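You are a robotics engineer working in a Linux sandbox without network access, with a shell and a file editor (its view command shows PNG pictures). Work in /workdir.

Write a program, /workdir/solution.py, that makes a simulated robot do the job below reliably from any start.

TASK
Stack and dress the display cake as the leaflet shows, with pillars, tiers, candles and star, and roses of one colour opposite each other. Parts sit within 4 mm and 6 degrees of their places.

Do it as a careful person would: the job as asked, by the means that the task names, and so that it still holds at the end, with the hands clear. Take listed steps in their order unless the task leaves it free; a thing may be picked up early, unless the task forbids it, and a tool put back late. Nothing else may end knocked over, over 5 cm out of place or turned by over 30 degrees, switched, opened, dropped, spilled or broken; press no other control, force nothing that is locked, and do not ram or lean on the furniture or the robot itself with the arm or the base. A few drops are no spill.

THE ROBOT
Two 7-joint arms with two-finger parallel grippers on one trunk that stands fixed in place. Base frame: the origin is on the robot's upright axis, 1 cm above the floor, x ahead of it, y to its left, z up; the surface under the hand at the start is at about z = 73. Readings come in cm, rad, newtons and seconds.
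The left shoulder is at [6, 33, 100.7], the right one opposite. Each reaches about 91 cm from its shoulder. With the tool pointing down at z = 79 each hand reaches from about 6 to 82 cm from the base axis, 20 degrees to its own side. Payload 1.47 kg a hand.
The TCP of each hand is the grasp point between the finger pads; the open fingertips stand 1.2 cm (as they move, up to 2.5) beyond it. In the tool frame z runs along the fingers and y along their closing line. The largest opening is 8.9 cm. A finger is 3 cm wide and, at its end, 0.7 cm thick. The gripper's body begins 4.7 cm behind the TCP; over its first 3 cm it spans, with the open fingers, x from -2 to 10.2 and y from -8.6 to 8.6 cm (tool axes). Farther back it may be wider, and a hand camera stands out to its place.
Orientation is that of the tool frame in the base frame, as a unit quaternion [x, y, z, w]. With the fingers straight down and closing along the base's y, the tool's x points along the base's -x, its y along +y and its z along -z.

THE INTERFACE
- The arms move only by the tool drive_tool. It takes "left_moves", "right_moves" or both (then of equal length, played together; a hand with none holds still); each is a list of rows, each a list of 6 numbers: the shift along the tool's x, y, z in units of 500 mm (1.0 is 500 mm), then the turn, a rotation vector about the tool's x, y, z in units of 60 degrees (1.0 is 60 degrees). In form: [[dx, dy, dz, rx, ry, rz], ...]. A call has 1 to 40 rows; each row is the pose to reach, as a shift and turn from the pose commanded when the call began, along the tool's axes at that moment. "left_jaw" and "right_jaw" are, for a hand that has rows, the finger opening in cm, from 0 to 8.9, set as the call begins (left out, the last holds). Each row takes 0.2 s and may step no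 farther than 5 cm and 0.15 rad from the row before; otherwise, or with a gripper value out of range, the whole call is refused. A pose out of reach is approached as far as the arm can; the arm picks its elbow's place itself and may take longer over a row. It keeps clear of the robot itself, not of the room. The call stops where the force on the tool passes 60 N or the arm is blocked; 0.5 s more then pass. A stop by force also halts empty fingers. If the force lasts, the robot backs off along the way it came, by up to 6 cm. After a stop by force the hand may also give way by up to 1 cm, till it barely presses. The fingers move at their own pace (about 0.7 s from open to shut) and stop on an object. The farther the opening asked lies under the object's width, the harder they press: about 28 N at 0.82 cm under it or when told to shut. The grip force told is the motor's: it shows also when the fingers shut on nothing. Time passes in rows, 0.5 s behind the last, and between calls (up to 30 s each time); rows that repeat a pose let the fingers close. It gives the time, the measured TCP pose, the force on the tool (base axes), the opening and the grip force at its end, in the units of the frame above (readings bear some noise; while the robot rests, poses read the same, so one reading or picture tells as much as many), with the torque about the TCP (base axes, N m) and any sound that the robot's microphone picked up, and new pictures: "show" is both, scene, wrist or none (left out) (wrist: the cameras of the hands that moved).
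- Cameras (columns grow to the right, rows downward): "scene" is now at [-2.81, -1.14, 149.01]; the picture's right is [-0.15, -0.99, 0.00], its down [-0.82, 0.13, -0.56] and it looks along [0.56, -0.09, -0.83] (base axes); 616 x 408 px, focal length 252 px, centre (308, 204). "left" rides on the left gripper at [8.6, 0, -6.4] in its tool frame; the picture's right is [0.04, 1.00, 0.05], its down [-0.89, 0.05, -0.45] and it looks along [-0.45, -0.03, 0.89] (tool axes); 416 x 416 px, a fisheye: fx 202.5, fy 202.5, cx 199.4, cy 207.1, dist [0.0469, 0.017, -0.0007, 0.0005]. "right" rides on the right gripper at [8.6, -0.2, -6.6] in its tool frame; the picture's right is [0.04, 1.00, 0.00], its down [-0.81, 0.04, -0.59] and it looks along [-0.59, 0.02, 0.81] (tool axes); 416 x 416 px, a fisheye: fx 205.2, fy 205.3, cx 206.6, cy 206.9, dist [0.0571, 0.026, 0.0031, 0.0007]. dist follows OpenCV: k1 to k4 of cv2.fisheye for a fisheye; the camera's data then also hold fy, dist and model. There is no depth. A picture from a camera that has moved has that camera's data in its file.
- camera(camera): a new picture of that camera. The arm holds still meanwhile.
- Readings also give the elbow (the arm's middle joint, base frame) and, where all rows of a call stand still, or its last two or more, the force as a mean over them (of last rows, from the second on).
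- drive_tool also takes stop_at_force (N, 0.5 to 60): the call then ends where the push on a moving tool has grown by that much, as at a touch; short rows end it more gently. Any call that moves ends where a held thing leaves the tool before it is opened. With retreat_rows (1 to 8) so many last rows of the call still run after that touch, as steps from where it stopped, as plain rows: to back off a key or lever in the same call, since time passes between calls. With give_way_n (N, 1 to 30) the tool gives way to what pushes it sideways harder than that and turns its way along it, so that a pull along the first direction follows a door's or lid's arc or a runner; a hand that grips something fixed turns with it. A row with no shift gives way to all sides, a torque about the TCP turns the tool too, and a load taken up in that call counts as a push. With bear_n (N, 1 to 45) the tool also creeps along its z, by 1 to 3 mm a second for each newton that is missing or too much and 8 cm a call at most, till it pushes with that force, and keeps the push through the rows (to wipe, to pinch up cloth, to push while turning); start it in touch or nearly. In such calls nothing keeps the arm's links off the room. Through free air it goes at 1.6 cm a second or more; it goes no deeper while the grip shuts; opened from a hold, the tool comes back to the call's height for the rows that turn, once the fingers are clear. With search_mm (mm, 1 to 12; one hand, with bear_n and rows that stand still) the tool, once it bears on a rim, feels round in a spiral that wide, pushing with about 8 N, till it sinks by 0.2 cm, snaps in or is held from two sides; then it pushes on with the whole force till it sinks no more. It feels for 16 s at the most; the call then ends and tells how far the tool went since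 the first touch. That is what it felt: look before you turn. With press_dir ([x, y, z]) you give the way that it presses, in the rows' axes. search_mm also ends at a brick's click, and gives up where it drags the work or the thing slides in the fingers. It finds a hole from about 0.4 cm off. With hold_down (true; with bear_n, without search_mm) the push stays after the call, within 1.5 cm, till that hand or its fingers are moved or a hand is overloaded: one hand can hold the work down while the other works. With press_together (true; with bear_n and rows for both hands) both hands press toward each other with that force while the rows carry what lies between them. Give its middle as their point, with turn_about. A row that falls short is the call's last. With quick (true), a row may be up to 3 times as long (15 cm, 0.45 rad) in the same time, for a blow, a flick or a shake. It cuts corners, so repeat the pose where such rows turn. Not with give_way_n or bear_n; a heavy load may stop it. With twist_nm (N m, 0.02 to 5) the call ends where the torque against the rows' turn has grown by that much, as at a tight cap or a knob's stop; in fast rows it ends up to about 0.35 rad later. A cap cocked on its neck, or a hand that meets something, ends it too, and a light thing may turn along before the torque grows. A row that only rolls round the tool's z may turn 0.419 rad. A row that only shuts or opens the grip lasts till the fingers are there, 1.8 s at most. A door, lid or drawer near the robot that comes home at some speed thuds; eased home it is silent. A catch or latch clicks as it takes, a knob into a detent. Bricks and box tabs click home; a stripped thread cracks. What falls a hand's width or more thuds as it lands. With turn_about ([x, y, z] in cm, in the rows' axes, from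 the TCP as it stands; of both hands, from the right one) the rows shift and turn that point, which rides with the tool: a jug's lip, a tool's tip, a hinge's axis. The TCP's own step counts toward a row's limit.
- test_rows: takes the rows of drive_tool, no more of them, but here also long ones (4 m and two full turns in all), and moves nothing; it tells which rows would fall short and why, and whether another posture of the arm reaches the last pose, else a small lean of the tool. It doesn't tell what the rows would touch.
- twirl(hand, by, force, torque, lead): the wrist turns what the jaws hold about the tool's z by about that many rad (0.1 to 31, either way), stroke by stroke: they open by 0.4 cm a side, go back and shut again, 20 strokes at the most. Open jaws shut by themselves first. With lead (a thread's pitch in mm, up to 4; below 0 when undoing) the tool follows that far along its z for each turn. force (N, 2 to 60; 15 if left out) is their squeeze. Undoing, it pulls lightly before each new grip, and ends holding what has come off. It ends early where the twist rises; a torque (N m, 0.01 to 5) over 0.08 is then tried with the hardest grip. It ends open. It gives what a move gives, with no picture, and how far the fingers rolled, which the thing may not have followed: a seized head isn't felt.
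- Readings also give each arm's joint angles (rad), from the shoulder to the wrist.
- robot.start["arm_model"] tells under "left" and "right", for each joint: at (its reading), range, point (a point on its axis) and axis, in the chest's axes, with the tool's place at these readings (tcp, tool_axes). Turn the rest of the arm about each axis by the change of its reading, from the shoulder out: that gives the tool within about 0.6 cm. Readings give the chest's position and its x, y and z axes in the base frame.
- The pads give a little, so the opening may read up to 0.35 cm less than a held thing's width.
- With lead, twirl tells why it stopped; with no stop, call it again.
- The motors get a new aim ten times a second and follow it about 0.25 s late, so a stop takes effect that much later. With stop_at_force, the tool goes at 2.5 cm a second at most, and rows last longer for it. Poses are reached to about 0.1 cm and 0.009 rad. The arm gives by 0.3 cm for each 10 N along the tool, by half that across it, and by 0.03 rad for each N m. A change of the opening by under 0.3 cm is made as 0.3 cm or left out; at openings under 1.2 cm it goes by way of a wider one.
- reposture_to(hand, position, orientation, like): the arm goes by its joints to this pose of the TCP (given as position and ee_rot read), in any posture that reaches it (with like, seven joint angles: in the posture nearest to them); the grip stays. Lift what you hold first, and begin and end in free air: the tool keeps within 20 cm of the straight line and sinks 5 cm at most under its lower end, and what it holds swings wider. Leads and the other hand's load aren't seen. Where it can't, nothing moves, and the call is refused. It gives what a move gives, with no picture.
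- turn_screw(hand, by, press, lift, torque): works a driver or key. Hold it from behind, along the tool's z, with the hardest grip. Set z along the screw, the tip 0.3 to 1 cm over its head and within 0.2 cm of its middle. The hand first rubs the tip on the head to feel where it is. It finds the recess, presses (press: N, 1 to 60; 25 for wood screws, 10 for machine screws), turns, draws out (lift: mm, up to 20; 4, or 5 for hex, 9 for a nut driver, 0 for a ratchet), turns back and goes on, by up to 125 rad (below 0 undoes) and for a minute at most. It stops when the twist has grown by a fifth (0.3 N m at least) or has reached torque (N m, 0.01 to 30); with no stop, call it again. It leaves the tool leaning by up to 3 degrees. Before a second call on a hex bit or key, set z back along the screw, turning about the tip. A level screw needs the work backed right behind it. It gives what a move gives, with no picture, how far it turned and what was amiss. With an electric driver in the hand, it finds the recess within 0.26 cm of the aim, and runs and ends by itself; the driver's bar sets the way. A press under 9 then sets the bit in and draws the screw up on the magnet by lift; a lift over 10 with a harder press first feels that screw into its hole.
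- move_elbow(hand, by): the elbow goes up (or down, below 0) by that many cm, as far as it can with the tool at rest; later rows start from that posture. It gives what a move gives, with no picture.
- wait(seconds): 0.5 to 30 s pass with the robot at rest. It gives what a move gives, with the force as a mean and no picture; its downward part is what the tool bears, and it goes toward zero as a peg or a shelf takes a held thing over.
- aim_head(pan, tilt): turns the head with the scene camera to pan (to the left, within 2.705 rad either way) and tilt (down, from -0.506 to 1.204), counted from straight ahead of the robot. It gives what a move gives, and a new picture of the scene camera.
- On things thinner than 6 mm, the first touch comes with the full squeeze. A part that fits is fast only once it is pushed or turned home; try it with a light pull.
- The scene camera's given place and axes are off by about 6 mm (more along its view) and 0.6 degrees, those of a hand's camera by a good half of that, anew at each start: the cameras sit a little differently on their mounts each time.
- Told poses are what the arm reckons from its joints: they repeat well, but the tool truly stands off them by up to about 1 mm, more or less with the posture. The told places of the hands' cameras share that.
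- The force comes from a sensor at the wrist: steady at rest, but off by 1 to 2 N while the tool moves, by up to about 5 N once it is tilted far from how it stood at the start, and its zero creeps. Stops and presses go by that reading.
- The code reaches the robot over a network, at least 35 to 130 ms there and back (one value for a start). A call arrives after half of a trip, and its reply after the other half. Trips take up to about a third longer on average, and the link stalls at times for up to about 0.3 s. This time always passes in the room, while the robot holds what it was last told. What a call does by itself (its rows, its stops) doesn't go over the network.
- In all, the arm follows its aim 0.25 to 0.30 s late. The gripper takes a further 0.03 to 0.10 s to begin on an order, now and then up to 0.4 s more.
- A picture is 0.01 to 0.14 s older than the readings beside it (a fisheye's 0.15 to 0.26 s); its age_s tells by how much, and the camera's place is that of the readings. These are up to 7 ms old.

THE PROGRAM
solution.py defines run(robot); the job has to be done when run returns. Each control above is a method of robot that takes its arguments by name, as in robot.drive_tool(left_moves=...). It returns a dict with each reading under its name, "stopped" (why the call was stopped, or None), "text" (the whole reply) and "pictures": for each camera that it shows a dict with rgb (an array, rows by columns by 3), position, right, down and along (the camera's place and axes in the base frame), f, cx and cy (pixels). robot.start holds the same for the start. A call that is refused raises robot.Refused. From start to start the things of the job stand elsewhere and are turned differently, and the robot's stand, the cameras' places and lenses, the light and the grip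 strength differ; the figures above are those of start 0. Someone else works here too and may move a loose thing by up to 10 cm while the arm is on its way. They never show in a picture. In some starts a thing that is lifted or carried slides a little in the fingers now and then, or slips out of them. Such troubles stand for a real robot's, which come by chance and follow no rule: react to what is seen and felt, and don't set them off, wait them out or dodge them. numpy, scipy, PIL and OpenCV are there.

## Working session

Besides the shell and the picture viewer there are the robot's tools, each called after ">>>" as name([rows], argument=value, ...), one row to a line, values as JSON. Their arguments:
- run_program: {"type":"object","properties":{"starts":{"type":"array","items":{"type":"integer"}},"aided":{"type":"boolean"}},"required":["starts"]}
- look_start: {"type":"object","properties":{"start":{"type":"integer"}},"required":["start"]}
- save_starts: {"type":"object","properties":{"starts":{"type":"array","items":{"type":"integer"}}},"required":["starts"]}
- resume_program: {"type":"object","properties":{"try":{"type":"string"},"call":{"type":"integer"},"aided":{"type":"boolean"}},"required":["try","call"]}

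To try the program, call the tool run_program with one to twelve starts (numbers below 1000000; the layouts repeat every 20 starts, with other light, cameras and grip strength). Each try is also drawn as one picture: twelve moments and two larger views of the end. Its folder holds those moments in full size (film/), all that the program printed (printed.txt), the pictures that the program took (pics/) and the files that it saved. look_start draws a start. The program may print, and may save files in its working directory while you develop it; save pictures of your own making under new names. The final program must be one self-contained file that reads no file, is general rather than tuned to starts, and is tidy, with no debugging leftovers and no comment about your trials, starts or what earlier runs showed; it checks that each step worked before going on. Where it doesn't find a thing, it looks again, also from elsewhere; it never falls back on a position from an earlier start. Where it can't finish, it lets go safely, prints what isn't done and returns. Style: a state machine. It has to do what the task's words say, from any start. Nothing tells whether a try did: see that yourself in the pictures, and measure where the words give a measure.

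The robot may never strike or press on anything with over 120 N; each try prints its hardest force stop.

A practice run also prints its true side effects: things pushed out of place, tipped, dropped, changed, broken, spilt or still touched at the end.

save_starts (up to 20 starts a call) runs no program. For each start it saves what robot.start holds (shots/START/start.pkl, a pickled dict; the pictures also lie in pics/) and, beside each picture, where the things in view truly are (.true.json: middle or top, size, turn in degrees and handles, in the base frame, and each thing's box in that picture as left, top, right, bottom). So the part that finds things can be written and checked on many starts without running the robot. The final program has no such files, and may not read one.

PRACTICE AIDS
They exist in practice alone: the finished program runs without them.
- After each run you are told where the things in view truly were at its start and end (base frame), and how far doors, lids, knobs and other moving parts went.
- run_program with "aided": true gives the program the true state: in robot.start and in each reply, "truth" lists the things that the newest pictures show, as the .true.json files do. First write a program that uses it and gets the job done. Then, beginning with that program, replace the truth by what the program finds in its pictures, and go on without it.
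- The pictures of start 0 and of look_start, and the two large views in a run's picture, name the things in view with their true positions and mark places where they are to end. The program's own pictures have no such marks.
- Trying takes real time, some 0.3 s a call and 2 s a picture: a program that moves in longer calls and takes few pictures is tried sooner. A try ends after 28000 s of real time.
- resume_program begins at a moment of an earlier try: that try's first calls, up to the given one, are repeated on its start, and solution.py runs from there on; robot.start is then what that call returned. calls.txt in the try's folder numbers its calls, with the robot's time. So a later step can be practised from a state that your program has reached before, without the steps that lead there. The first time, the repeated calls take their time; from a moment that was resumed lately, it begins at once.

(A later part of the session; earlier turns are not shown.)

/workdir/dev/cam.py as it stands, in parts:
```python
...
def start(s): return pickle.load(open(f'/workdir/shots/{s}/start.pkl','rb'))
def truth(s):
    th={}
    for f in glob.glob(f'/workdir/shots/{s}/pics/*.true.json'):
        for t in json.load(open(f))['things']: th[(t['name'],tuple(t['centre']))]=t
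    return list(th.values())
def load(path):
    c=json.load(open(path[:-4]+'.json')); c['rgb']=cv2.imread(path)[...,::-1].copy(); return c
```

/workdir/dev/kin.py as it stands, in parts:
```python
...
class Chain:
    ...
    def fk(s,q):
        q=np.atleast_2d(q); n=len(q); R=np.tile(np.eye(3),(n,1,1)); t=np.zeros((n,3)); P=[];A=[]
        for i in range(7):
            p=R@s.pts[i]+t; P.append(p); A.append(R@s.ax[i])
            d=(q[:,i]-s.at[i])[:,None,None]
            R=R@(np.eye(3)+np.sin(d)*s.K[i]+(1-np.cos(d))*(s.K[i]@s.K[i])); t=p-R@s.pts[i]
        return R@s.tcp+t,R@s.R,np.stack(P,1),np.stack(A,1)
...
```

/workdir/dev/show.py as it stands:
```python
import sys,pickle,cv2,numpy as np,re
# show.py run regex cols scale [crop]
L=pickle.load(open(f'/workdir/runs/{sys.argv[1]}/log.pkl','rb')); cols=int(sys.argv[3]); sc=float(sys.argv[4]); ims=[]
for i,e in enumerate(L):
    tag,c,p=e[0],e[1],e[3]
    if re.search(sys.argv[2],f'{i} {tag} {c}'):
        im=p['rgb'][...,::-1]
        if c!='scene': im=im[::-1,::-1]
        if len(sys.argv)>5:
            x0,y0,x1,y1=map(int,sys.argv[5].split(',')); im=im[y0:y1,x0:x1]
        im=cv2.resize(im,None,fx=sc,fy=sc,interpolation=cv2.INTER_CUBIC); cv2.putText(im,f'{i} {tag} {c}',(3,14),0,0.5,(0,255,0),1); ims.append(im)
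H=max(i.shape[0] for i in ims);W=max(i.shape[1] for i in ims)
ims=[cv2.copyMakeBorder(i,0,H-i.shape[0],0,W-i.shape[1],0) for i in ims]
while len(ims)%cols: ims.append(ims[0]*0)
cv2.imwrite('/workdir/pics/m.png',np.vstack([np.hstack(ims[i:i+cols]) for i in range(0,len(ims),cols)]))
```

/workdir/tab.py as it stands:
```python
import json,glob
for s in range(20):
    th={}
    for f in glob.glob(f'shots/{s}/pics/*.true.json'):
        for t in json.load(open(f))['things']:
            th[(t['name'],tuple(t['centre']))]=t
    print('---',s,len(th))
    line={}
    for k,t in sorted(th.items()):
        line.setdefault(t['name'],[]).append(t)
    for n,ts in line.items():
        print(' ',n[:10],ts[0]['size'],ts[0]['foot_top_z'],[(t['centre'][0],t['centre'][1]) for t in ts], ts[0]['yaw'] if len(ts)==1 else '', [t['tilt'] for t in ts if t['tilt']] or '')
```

View /workdir/pics/m.png

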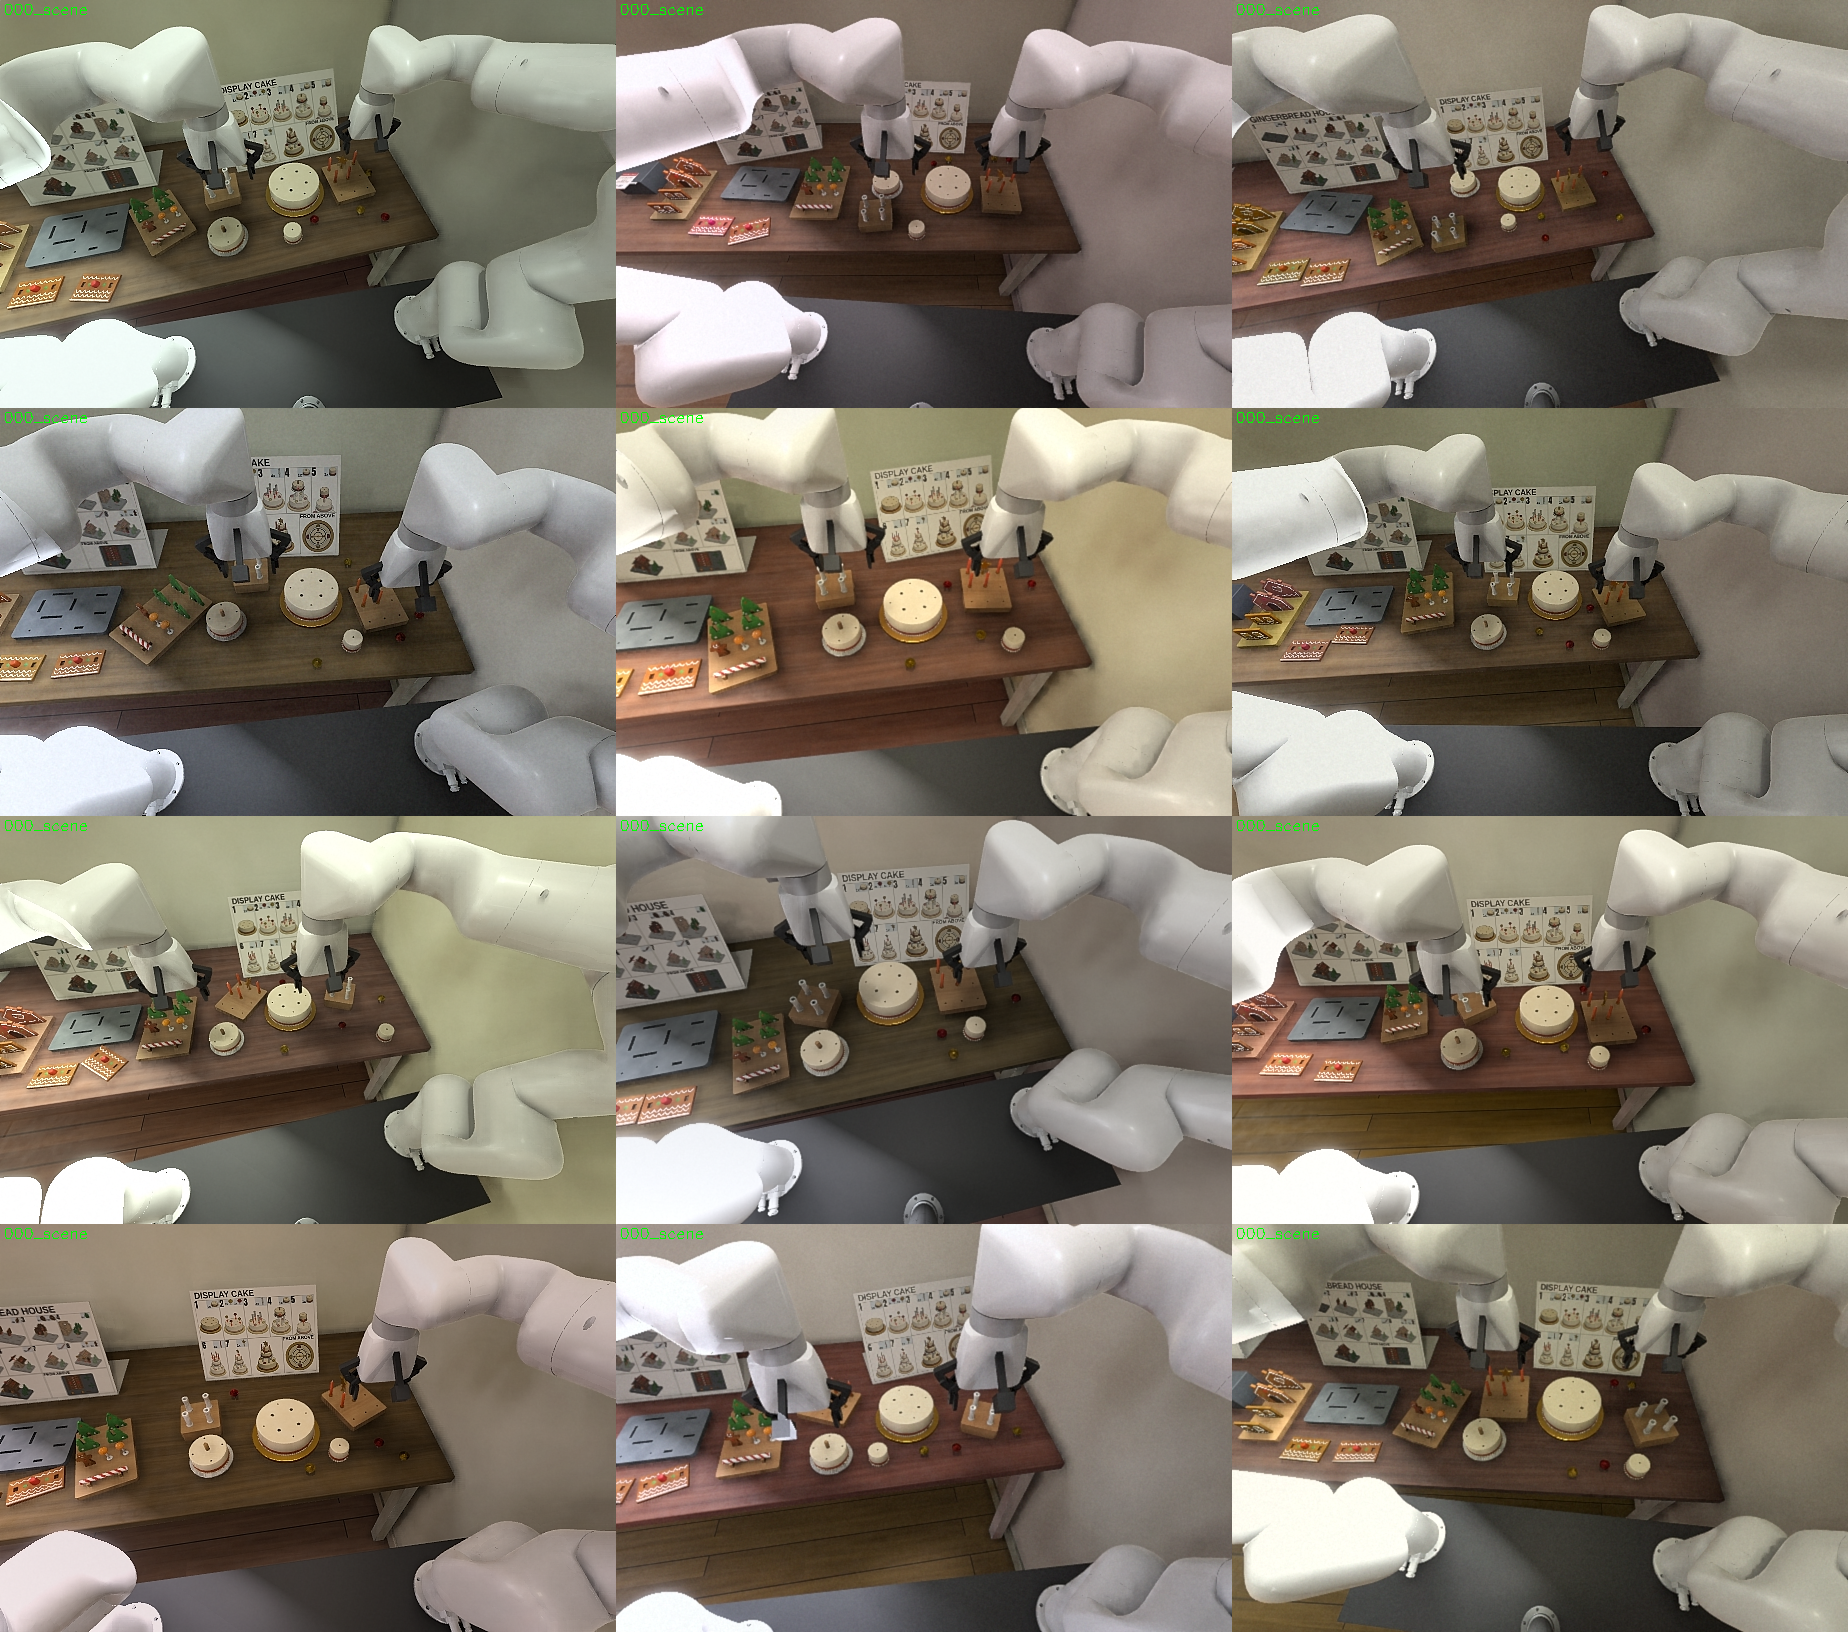

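```bash
cd /workdir/dev && python - <<'E'
import pickle
L=pickle.load(open('../runs/005_start0/log.pkl','rb'))
print([(i,e[0],e[1]) for i,e in enumerate(L)])
L=pickle.load(open('../runs/004_start0/log.pkl','rb'))
print([(i,e[0],e[1]) for i,e in enumerate(L)])
E
python show.py 005_start0 '_pre|_hover' 5 0.9; cd ..; python tab.py | tail -102
```

```text
[(0, 'red_pre', 'right'), (1, 'red_closed', 'right'), (2, 'red_held', 'right'), (3, 'red_hover', 'right'), (4, 'red_hover', 'left'), (5, 'red_in', 'left'), (6, 'red_done', 'right'), (7, 'yellow_pre', 'right'), (8, 'yellow_closed', 'right'), (9, 'yellow_held', 'right'), (10, 'yellow_hover', 'right'), (11, 'yellow_hover', 'left'), (12, 'yellow_in', 'left'), (13, 'yellow_done', 'right'), (14, 'pillar_pre', 'left'), (15, 'pillar_closed', 'left'), (16, 'pillar_held', 'left'), (17, 'pillar_side', 'right'), (18, 'pillar_side', 'right'), (19, 'pillar_hover', 'left'), (20, 'pillar_hover', 'right'), (21, 'pillar_in', 'right'), (22, 'pillar_done', 'left'), (23, 'pillar_pre', 'left'), (24, 'pillar_closed', 'left'), (25, 'pillar_held', 'left'), (26, 'pillar_hover', 'left'), (27, 'pillar_hover', 'right'), (28, 'pillar_in', 'right'), (29, 'pillar_done', 'left'), (30, 'pillar_pre', 'left'), (31, 'pillar_closed', 'left'), (32, 'pillar_held', 'left'), (33, 'pillar_hover', 'left'), (34, 'pillar_hover', 'right'), (35, 'pillar_in', 'right'), (36, 'pillar_done', 'left'), (37, 'pillar_pre', 'left'), (38, 'pillar_closed', 'left'), (39, 'pillar_held', 'left'), (40, 'pillar_hover', 'left'), (41, 'pillar_hover', 'right'), (42, 'pillar_in', 'right'), (43, 'pillar_done', 'left'), (44, 'middle_pre', 'left'), (45, 'middle_closed', 'left'), (46, 'middle_held', 'left'), (47, 'middle_side', 'right'), (48, 'middle_side', 'right'), (49, 'middle_hover', 'left'),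 (50, 'middle_hover', 'right'), (51, 'middle_in', 'right'), (52, 'middle_done', 'left'), (53, 'top cake_pre', 'right'), (54, 'top cake_closed', 'right'), (55, 'top cake_held', 'right'), (56, 'top cake_side', 'left'), (57, 'top cake_side', 'left'), (58, 'top cake_hover', 'right'), (59, 'top cake_hover', 'left'), (60, 'top cake_in', 'left'), (61, 'top cake_done', 'right'), (62, 'candle_pre', 'right'), (63, 'candle_closed', 'right'), (64, 'candle_held', 'right'), (65, 'candle_hover', 'right'), (66, 'candle_hover', 'left'), (67, 'candle_in', 'left'), (68, 'candle_done', 'right'), (69, 'star_pre', 'right'), (70, 'star_closed', 'right'), (71, 'star_held', 'right'), (72, 'star_hover', 'right'), (73, 'star_hover', 'left'), (74, 'star_in', 'left'), (75, 'star_done', 'right')]
[(0, 'cal', 'right'), (1, 'cal', 'right'), (2, 'cal', 'right'), (3, 'cal', 'right'), (4, 'cal', 'right'), (5, 'cal', 'right'), (6, 'cal', 'right'), (7, 'cal', 'right'), (8, 'cal', 'right'), (9, 'cal', 'left'), (10, 'cal', 'left'), (11, 'cal', 'left'), (12, 'cal', 'left'), (13, 'cal', 'left'), (14, 'cal', 'left'), (15, 'cal', 'left'), (16, 'cal', 'left'), (17, 'cal', 'left'), (18, 'grip', 'left'), (19, 'grip', 'scene'), (20, 'grip', 'left'), (21, 'grip', 'left'), (22, 'grip', 'left'), (23, 'grip', 'scene'), (24, 'grip', 'left'), (25, 'grip', 'left'), (26, 'grip', 'left'), (27, 'grip', 'scene'), (28, 'grip', 'left'), (29, 'grip', 'left'), (30, 'grip', 'left'), (31, 'grip', 'scene'), (32, 'grip', 'left'), (33, 'grip', 'left'), (34, 'rose_pre', 'right'), (35, 'rose_pre', 'right'), (36, 'rose_at', 'right'), (37, 'rose_closed', 'right'), (38, 'rose_held', 'right'), (39, 'rose_side', 'left'), (40, 'rose_held', 'right'), (41, 'top_pre', 'right'), (42, 'top_pre', 'right'), (43, 'top_at', 'right'), (44, 'top_closed',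 'right'), (45, 'top_held', 'right'), (46, 'top_side', 'left'), (47, 'top_held', 'right'), (48, 'candle_pre', 'right'), (49, 'candle_pre', 'right'), (50, 'candle_at', 'right'), (51, 'candle_closed', 'right'), (52, 'candle_held', 'right'), (53, 'candle_side', 'left'), (54, 'candle_held', 'right'), (55, 'star_pre', 'right'), (56, 'star_pre', 'right'), (57, 'star_at', 'right'), (58, 'star_closed', 'right'), (59, 'star_held', 'right'), (60, 'star_side', 'left'), (61, 'star_held', 'right')]
  star toppe [4.9, 1.3, 8.4] [75.2, 83.7] [(59.4, -29.6)] -14.0 
  top cake t [6.0, 6.0, 4.9] [74.1, 79.0] [(38.4, -23.3)] -162.0 
  yellow sug [3.0, 3.0, 3.9] [74.1, 78.0] [(42.9, 5.5), (43.1, -13.0)]  
--- 9 16
  bottom cak [20.4, 20.4, 7.2] [74.1, 81.4] [(53.0, -2.7)] -75.0 
  cake candl [1.3, 1.3, 8.2] [74.9, 83.1] [(59.6, -21.1), (61.9, -25.4), (64.8, -18.4), (69.3, -27.0)]  
  cake pilla [1.8, 1.8, 8.5] [75.0, 83.5] [(56.7, 25.0), (57.4, 19.2), (62.5, 25.7), (63.2, 19.9)]  
  middle cak [12.1, 12.1, 8.4] [74.1, 82.5] [(46.4, 19.0)] 107.0 
  red sugar  [2.7, 2.7, 3.6] [74.1, 77.8] [(44.9, -29.1), (70.0, 12.8)]  
  star toppe [4.4, 1.2, 7.7] [75.2, 82.9] [(67.1, -22.7)] 16.0 
  top cake t [5.5, 5.5, 4.5] [74.1, 78.6] [(44.1, -17.1)] 12.0 
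  yellow sug [2.7, 2.7, 3.6] [74.1, 77.8] [(39.0, -8.0), (39.6, -34.9)]  
--- 10 16
  bottom cak [20.4, 20.4, 7.2] [74.4, 81.6] [(65.3, -3.4)] -73.0 
  cake candl [1.3, 1.3, 8.2] [75.1, 83.3] [(65.9, 17.9), (72.6, 21.5), (74.9, 14.3), (77.1, 19.7)]  
  cake pilla [1.8, 1.8, 8.4] [75.2, 83.7] [(57.3, -28.2), (59.6, -22.9), (62.6, -30.5), (65.0, -25.2)]  
  middle cak [12.0, 12.0, 8.4] [74.4, 82.7] [(52.0, 19.4)] -91.0 
  red sugar  [2.7, 2.7, 3.6] [74.4, 78.0] [(50.5, -16.9), (69.8, -36.5)]  
  star toppe [4.4, 1.2, 7.7] [75.4, 83.1] [(70.4, 16.1)] -22.0 
  top cake t [5.4, 5.4, 4.5] [74.4, 78.8] [(50.6, 5.8)] -79.0 
  yellow sug [2.7, 2.7, 3.6] [74.4, 78.0] [(50.4, -7.4), (54.8, -36.3)]  
--- 11 16
  bottom cak [22.7, 22.7, 8.0] [73.6, 81.6] [(49.8, -4.0)] -91.0 
  cake candl [1.5, 1.5, 9.1] [74.5, 83.6] [(52.7, 23.9), (53.1, 18.5), (59.2, 24.3), (60.0, 13.5)]  
  cake pilla [2.1, 2.1, 9.4] [74.6, 84.0] [(41.8, -27.4), (43.6, -33.6), (48.0, -25.6), (49.8, -31.8)]  
  middle cak [13.4, 13.4, 9.3] [73.6, 82.9] [(35.4, 22.3)] -71.0 
  red sugar  [3.0, 3.0, 4.0] [73.6, 77.6] [(30.5, -14.8), (62.5, -19.0)]  
  star toppe [4.9, 1.3, 8.5] [74.8, 83.4] [(59.6, 18.9)] 93.0 
  top cake t [6.0, 6.0, 5.0] [73.6, 78.6] [(31.1, -24.4)] 167.0 
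  yellow sug [3.0, 3.0, 4.0] [73.6, 77.6] [(27.2, -5.5), (62.3, -25.1)]  
--- 12 16
  bottom cak [22.7, 22.7, 8.0] [74.8, 82.8] [(64.2, 1.7)] -83.0 
  cake candl [1.5, 1.5, 9.1] [75.7, 84.7] [(63.3, -17.3), (64.4, -22.6), (69.6, -16.0), (71.8, -26.6)]  
  cake pilla [2.1, 2.1, 9.4] [75.8, 85.2] [(67.5, 22.0), (69.3, 28.2), (73.7, 20.2), (75.5, 26.4)]  
  middle cak [13.4, 13.4, 9.3] [74.8, 84.1] [(52.9, 25.2)] -62.0 
  red sugar  [3.0, 3.0, 4.0] [74.8, 78.8] [(62.7, -38.9), (68.1, -36.7)]  
  star toppe [4.9, 1.3, 8.5] [76.0, 84.5] [(70.7, -21.3)] -91.0 
  top cake t [6.1, 6.1, 5.0] [74.8, 79.8] [(45.9, -13.6)] 72.0 
  yellow sug [3.0, 3.0, 4.0] [74.8, 78.8] [(54.4, -31.9), (55.1, -40.8)]  
--- 13 16
  bottom cak [20.7, 20.7, 7.3] [74.7, 82.0] [(54.3, -0.6)] -89.0 
  cake candl [1.3, 1.3, 8.3] [75.5, 83.7] [(57.1, -17.6), (58.3, -22.4), (62.8, -16.1), (65.3, -25.7)]  
  cake pilla [1.9, 1.9, 8.6] [75.6, 84.1] [(37.6, 19.1), (37.9, 25.0), (43.5, 18.8), (43.8, 24.7)]  
  middle cak [12.2, 12.2, 8.5] [74.7, 83.1] [(59.6, 21.9)] -61.0 
  red sugar  [2.8, 2.8, 3.6] [74.7, 78.3] [(68.4, -37.5), (71.0, -17.6)]  
  star toppe [4.5, 1.2, 7.8] [75.8, 83.5] [(64.0, -20.9)] 71.0 
  top cake t [5.5, 5.5, 4.5] [74.7, 79.2] [(36.5, -4.7)] 174.0 
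  yellow sug [2.8, 2.8, 3.6] [74.7, 78.3] [(46.5, -35.2), (53.3, -38.7)]  
--- 14 16
  bottom cak [21.2, 21.2, 7.5] [73.2, 80.7] [(48.9, -3.9)] -110.0 
  cake candl [1.4, 1.4, 8.5] [74.1, 82.5] [(40.8, 15.5), (47.7, 19.3), (50.2, 11.9), (52.4, 17.5)]  
  cake pilla [1.9, 1.9, 8.8] [74.2, 82.9] [(25.6, 26.8), (27.6, 21.1), (31.3, 28.8), (33.3, 23.1)]  
  middle cak [12.5, 12.5, 8.7] [73.2, 81.9] [(43.1, -24.5)] -63.0 
  red sugar  [2.8, 2.8, 3.7] [73.2, 77.0] [(50.4, -36.6), (60.7, -32.3)]  
  star toppe [4.6, 1.2, 8.0] [74.4, 82.3] [(45.5, 13.7)] -144.0 
  top cake t [5.7, 5.7, 4.6] [73.2, 77.9] [(29.7, -13.7)] 88.0 
  yellow sug [2.8, 2.8, 3.7] [73.2, 77.0] [(29.7, -31.0), (61.5, -17.9)]  
--- 15 16
  bottom cak [20.2, 20.2, 7.1] [74.8, 81.9] [(41.4, -11.7)] -83.0 
  cake candl [1.3, 1.3, 8.1] [75.6, 83.7] [(44.3, -33.5), (44.5, -28.7), (49.9, -38.5), (50.3, -28.9)]  
  cake pilla [1.8, 1.8, 8.4] [75.7, 84.0] [(44.6, 7.9), (47.9, 12.7), (49.4, 4.6), (52.6, 9.4)]  
  middle cak [11.9, 11.9, 8.3] [74.8, 83.1] [(32.2, 12.3)] -89.0 
  red sugar  [2.7, 2.7, 3.6] [74.8, 78.4] [(23.9, -26.2), (62.7, -29.8)]  
  star toppe [4.4, 1.2, 7.6] [75.8, 83.5] [(50.1, -33.7)] -20.0 
  top cake t [5.4, 5.4, 4.4] [74.8, 79.2] [(25.8, -15.1)] 76.0 
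  yellow sug [2.7, 2.7, 3.6] [74.8, 78.4] [(43.0, -45.9), (57.3, -30.4)]  
--- 16 16
  bottom cak [20.6, 20.6, 7.3] [74.5, 81.8] [(49.3, -3.6)] -106.0 
  cake candl [1.3, 1.3, 8.2] [75.3, 83.6] [(53.6, 11.9), (57.7, 18.3), (62.6, 18.9), (63.3, 13.0)]  
  cake pilla [1.9, 1.9, 8.5] [75.4, 84.0] [(41.5, -24.6), (43.4, -30.2), (47.0, -22.7), (48.9, -28.3)]  
  middle cak [12.2, 12.2, 8.4] [74.5, 83.0] [(38.7, 25.0)] -49.0 
  red sugar  [2.7, 2.7, 3.6] [74.5, 78.2] [(29.2, -34.5), (32.4, 4.0)]  
  star toppe [4.5, 1.2, 7.7] [75.6, 83.4] [(58.4, 12.4)] 48.0 
  top cake t [5.5, 5.5, 4.5] [74.5, 79.1] [(26.2, -16.7)] 142.0 
  yellow sug [2.7, 2.7, 3.6] [74.5, 78.2] [(33.8, -10.4), (61.8, -30.6)]  
--- 17 16
  bottom cak [22.5, 22.5, 7.9] [73.1, 81.0] [(66.2, -12.6)] 72.0 
  cake candl [1.5, 1.5, 9.0] [73.9, 83.0] [(61.5, -32.5), (62.8, -27.3), (66.4, -39.3), (69.0, -28.9)]  
  cake pilla [2.0, 2.0, 9.3] [74.1, 83.4] [(69.9, 8.1), (72.6, 14.0), (75.7, 5.4), (78.4, 11.2)]  
  middle cak [13.3, 13.3, 9.2] [73.1, 82.3] [(54.0, 10.1)] -122.0 
  red sugar  [3.0, 3.0, 4.0] [73.1, 77.1] [(50.8, -15.7), (74.3, -38.8)]  
  star toppe [4.9, 1.3, 8.5] [74.3, 82.7] [(67.7, -34.1)] 173.0 
  top cake t [6.0, 6.0, 4.9] [73.1, 78.0] [(47.8, -3.0)] -101.0 
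  yellow sug [3.0, 3.0, 4.0] [73.1, 77.1] [(46.1, -41.9), (60.8, -43.4)]  
--- 18 16
  bottom cak [19.6, 19.6, 6.9] [73.4, 80.3] [(67.9, -6.7)] 7.0 
  cake candl [1.3, 1.3, 7.8] [74.2, 82.0] [(66.9, -26.3), (68.0, -21.7), (71.2, -32.1), (73.5, -23.1)]  
  cake pilla [1.8, 1.8, 8.1] [74.3, 82.4] [(69.0, 16.7), (71.2, 11.5), (74.2, 18.9), (76.3, 13.7)]  
  middle cak [11.6, 11.6, 8.0] [73.5, 81.5] [(49.4, -22.6)] 88.0 
  red sugar  [2.6, 2.6, 3.4] [73.4, 76.9] [(41.2, -37.9), (50.4, -37.5)]  
  star toppe [4.3, 1.1, 7.4] [74.5, 81.8] [(72.3, -27.6)] -141.0 
  top cake t [5.2, 5.2, 4.3] [73.4, 77.7] [(47.9, -2.4)] -44.0 
  yellow sug [2.6, 2.6, 3.4] [73.4, 76.9] [(62.6, -48.2), (69.2, -44.2)]  
--- 19 16
  bottom cak [20.6, 20.6, 7.3] [73.6, 80.8] [(51.1, -13.1)] -113.0 
  cake candl [1.3, 1.3, 8.2] [74.3, 82.6] [(60.3, 13.8), (62.1, 18.4), (64.0, 7.1), (67.5, 16.3)]  
  cake pilla [1.9, 1.9, 8.5] [74.4, 83.0] [(39.8, -33.6), (41.9, -28.1), (45.2, -35.7), (47.4, -30.2)]  
  middle cak [12.2, 12.2, 8.4] [73.6, 82.0] [(43.4, 16.3)] -79.0 
  red sugar  [2.7, 2.7, 3.6] [73.6, 77.2] [(34.8, -15.4), (47.6, -47.8)]  
  star toppe [4.5, 1.2, 7.7] [74.6, 82.4] [(65.8, 11.7)] -177.0 
  top cake t [5.5, 5.5, 4.5] [73.6, 78.1] [(35.7, -5.4)] 11.0 
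  yellow sug [2.7, 2.7, 3.6] [73.6, 77.2] [(59.3, -31.6), (67.4, -19.5)]  
```

View /workdir/pics/m.png

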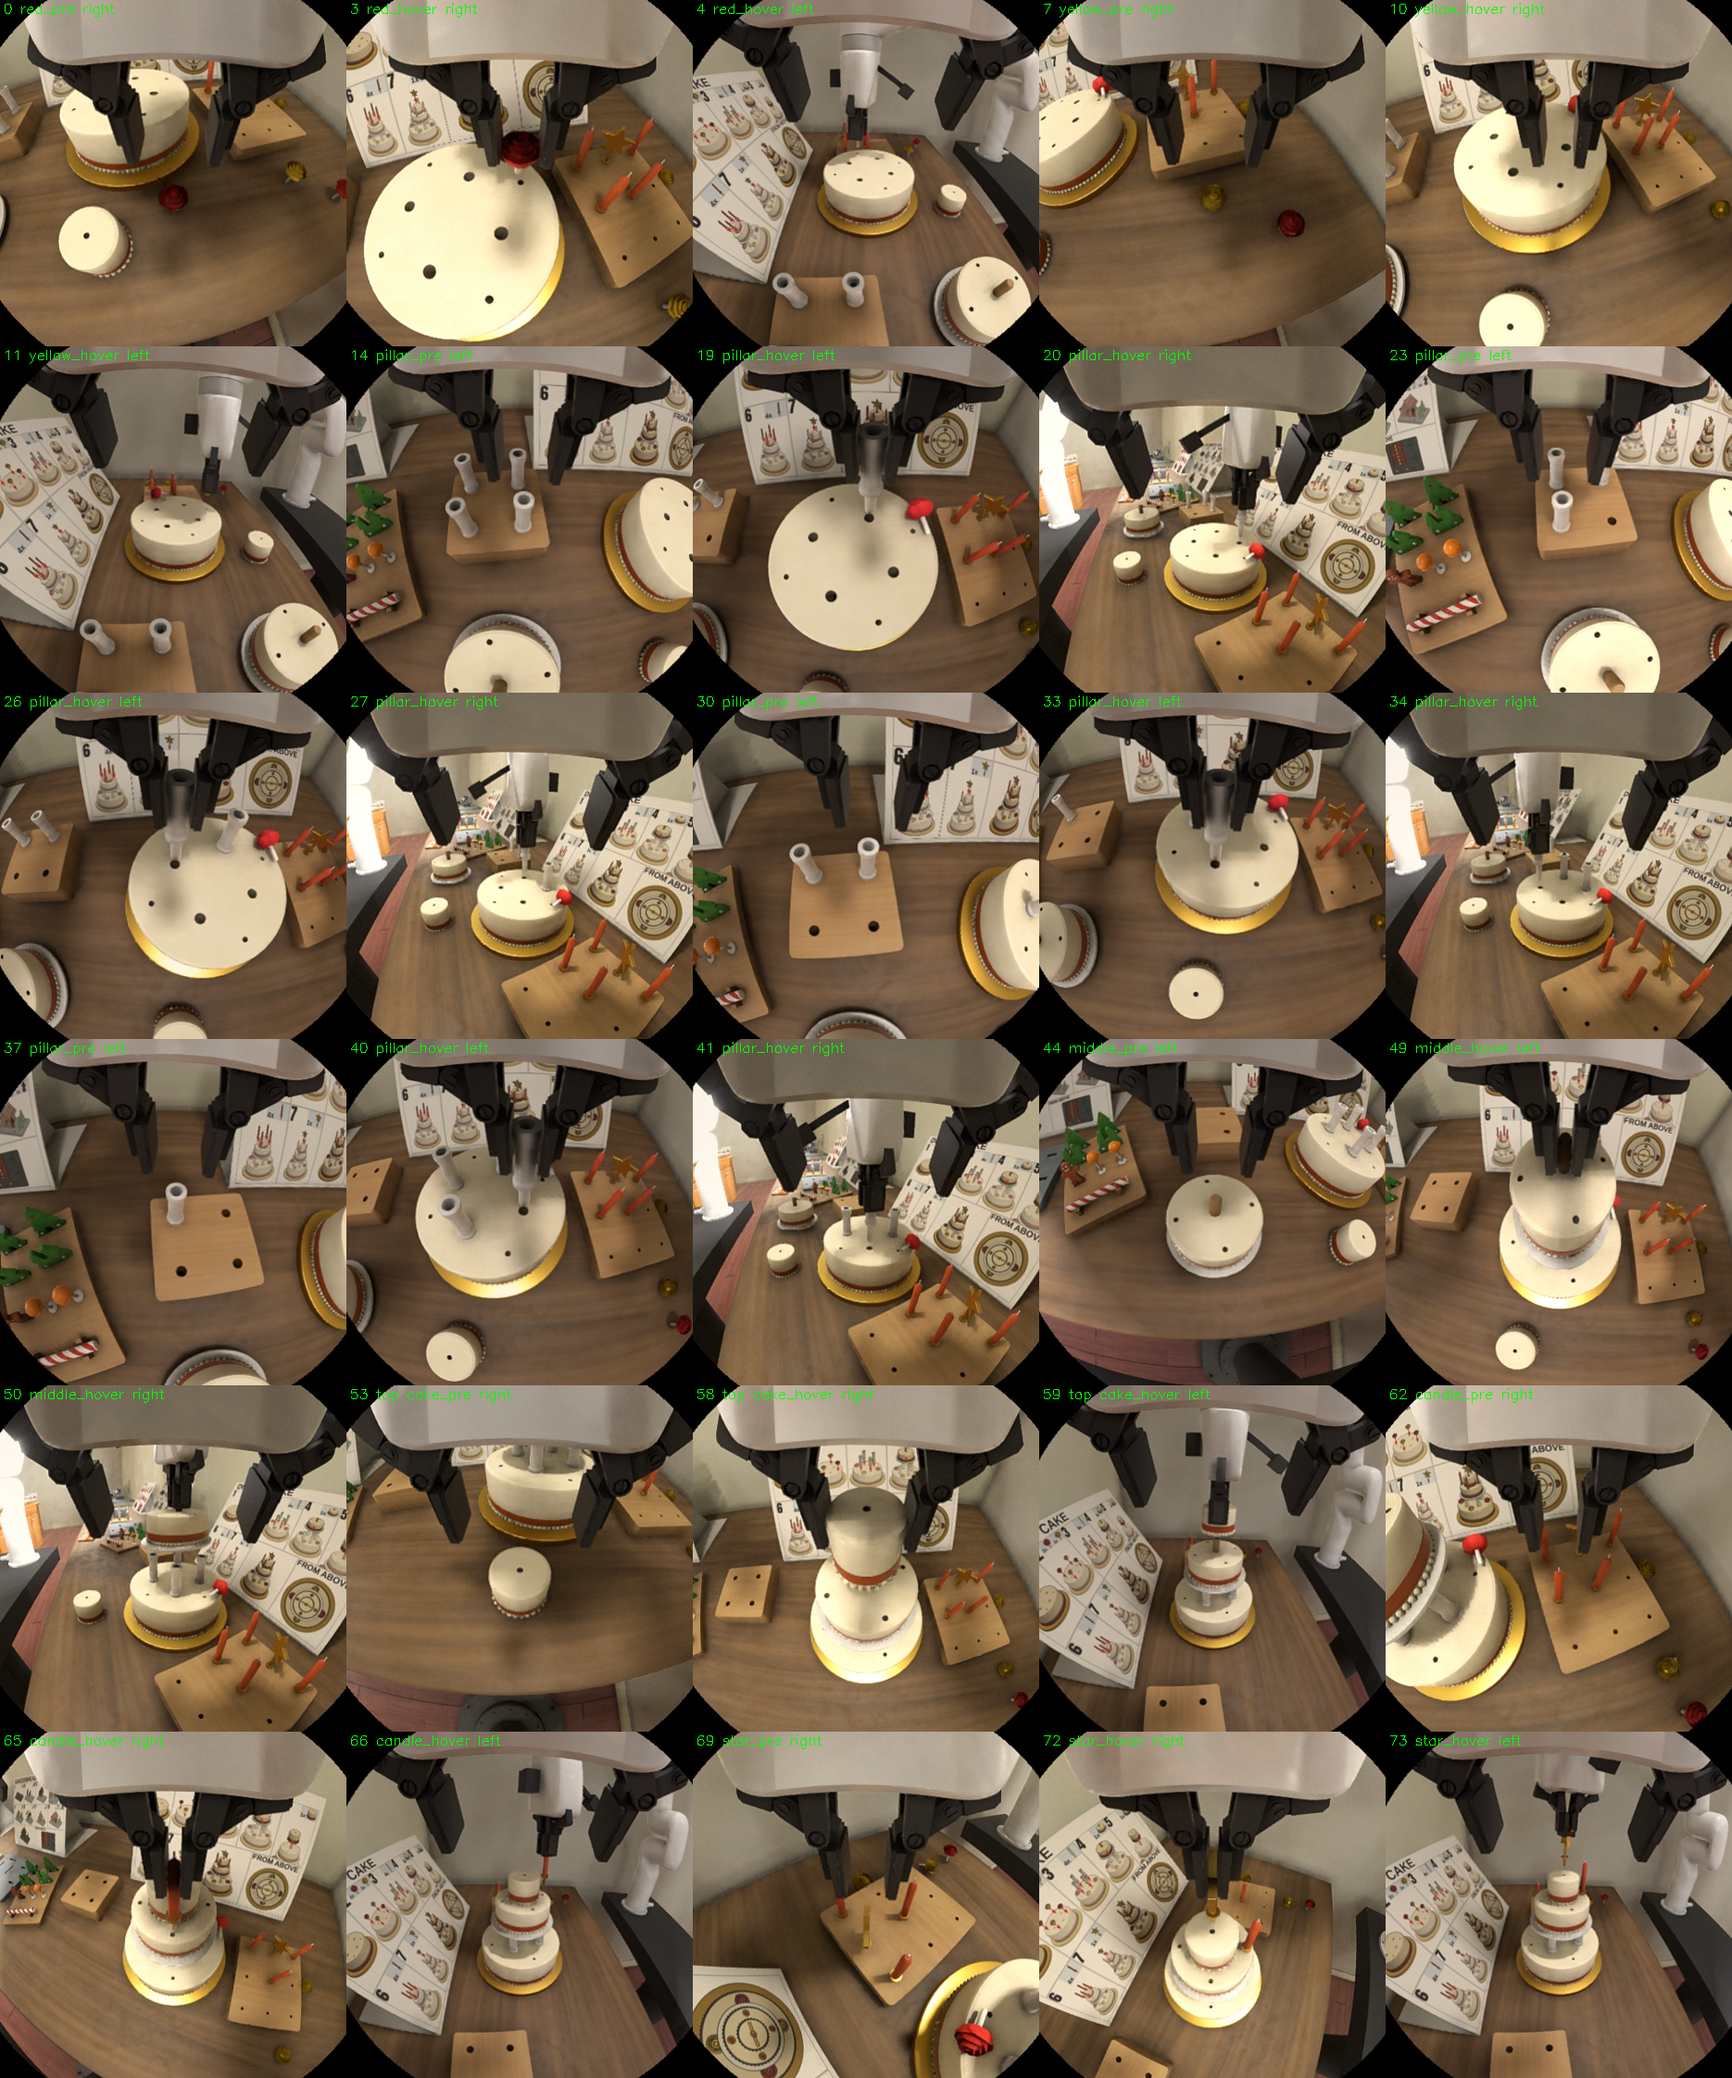

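```bash
cd /workdir/dev && python - <<'E'
from cam import *; from kin import *
np.set_printoptions(precision=2,suppress=True,linewidth=150)
s=start(0)
for h in ('left','right'):
    c=Chain(s,h); print(h,c.lo,c.hi)
    tp,tR,P,A=c.fk(np.zeros(7)); print(tp,tR[0].ravel()); print(np.c_[P[0],A[0]])
print({k:(v if k!='rgb' else v.shape) for k,v in s['pictures']['left'].items()})
for i in range(20):
    s=start(i); t=truth(i); L=[x for x in t if x['name']=='leaflet']; C=[x for x in t if x['name'].startswith('bottom')][0]
    print(i,s['right_position'],s['right_elbow'][1],s['left_position'],[(np.round(np.array(l['centre'])-C['centre'],1).tolist()[:2],l['size'],l['yaw']) for l in L])
print(set(x['name'] for i in range(20) for x in truth(i)))
E
python show.py 004_start0 'side|^2[125] ' 4 1.1
```

```text
left [-3.05 -2.02 -3.05 -0.05 -3.05 -1.66 -3.05] [3.05 2.06 3.05 3.16 3.05 3.11 3.05]
[[ -4.1   33.02 188.93]] [-1.  0.  0. -0. -1.  0.  0.  0.  1.]
[[  6.    33.01 100.7    0.     0.    -1.  ]
 [  6.    33.01 100.7    0.     1.     0.  ]
 [  6.    33.   130.    -0.     0.    -1.  ]
 [ 11.25  33.01 130.     0.     1.    -0.  ]
 [  3.51  33.01 164.25  -0.    -0.    -1.  ]
 [  3.51  33.01 164.25   0.     1.    -0.  ]
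 [ -4.1   33.01 173.95  -0.    -0.    -1.  ]]
right [-3.05 -2.02 -3.05 -0.05 -3.05 -1.66 -3.05] [3.05 2.06 3.05 3.16 3.05 3.11 3.05]
[[ -4.11 -33.   188.93]] [-1.  0.  0. -0. -1.  0.  0.  0.  1.]
[[  6.   -32.99 100.7    0.     0.     1.  ]
 [  6.   -32.99 100.7    0.     1.     0.  ]
 [  6.   -32.99 130.     0.     0.     1.  ]
 [ 11.24 -32.99 130.     0.     1.     0.  ]
 [  3.5  -32.99 164.25   0.    -0.     1.  ]
 [  3.5  -32.99 164.25   0.     1.    -0.  ]
 [ -4.1  -33.   173.95   0.     0.     1.  ]]
{'position': array([ 29.03,  10.61, 113.38]), 'right': array([-0.04,  1.  , -0.05]), 'down': array([0.89, 0.05, 0.45]), 'along': array([ 0.45, -0.03, -0.89]), 'f': 202.5, 'cx': 199.4, 'cy': 207.1, 'fy': 202.5, 'dist': array([ 0.05,  0.02, -0.  ,  0.  ]), 'model': 'fisheye', 'age_s': 0.216, 'rgb': (416, 416, 3)}
0 [47.4, -24.55, 101.76] -39.09 [37.71, 10.49, 107.06] []
1 [42.95, -17.31, 106.07] -39.49 [37.95, 9.56, 108.5] []
2 [41.55, -20.4, 109.21] -36.5 [35.95, 15.51, 111.04] []
3 [32.03, -22.4, 101.79] -35.79 [38.5, 7.06, 105.65] []
4 [41.43, -20.6, 103.53] -38.01 [45.12, 10.34, 104.16] []
5 [42.11, -19.22, 101.64] -40.9 [44.4, 12.98, 105.22] []
6 [36.58, -13.97, 109.34] -40.59 [42.61, 18.0, 105.68] []
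7 [32.88, -21.25, 102.34] -39.29 [38.31, 7.96, 108.86] []
8 [41.48, -20.56, 107.68] -37.92 [37.44, 11.46, 107.94] []
9 [40.79, -21.84, 103.19] -34.8 [38.61, 56.22, 110.09] []
10 [35.72, -15.8, 111.47] -37.69 [36.27, 14.69, 108.76] []
11 [42.27, -18.87, 106.21] -37.6 [36.73, 13.59, 109.35] []
12 [39.56, -24.09, 110.26] -35.11 [42.85, 17.49, 107.03] []
13 [41.37, -20.73, 103.04] -36.71 [41.88, 19.63, 104.39] []
14 [44.35, -13.19, 103.97] -34.8 [37.07, 12.65, 110.13] []
15 [44.62, -38.51, 109.76] -23.49 [46.26, 2.12, 110.51] []
16 [41.51, -20.52, 106.77] -37.87 [37.58, 10.94, 111.01] []
17 [44.99, -38.73, 105.92] -24.11 [50.65, 2.98, 106.1] []
18 [43.52, -31.3, 102.08] -21.59 [44.95, 10.99, 100.38] []
19 [39.55, -24.01, 109.97] -40.2 [44.45, 12.83, 106.22] []
{'middle cake tier', 'red sugar rose', 'top cake tier', 'yellow sugar rose', 'star topper', 'cake candle', 'bottom cake tier', 'cake pillar'}
```

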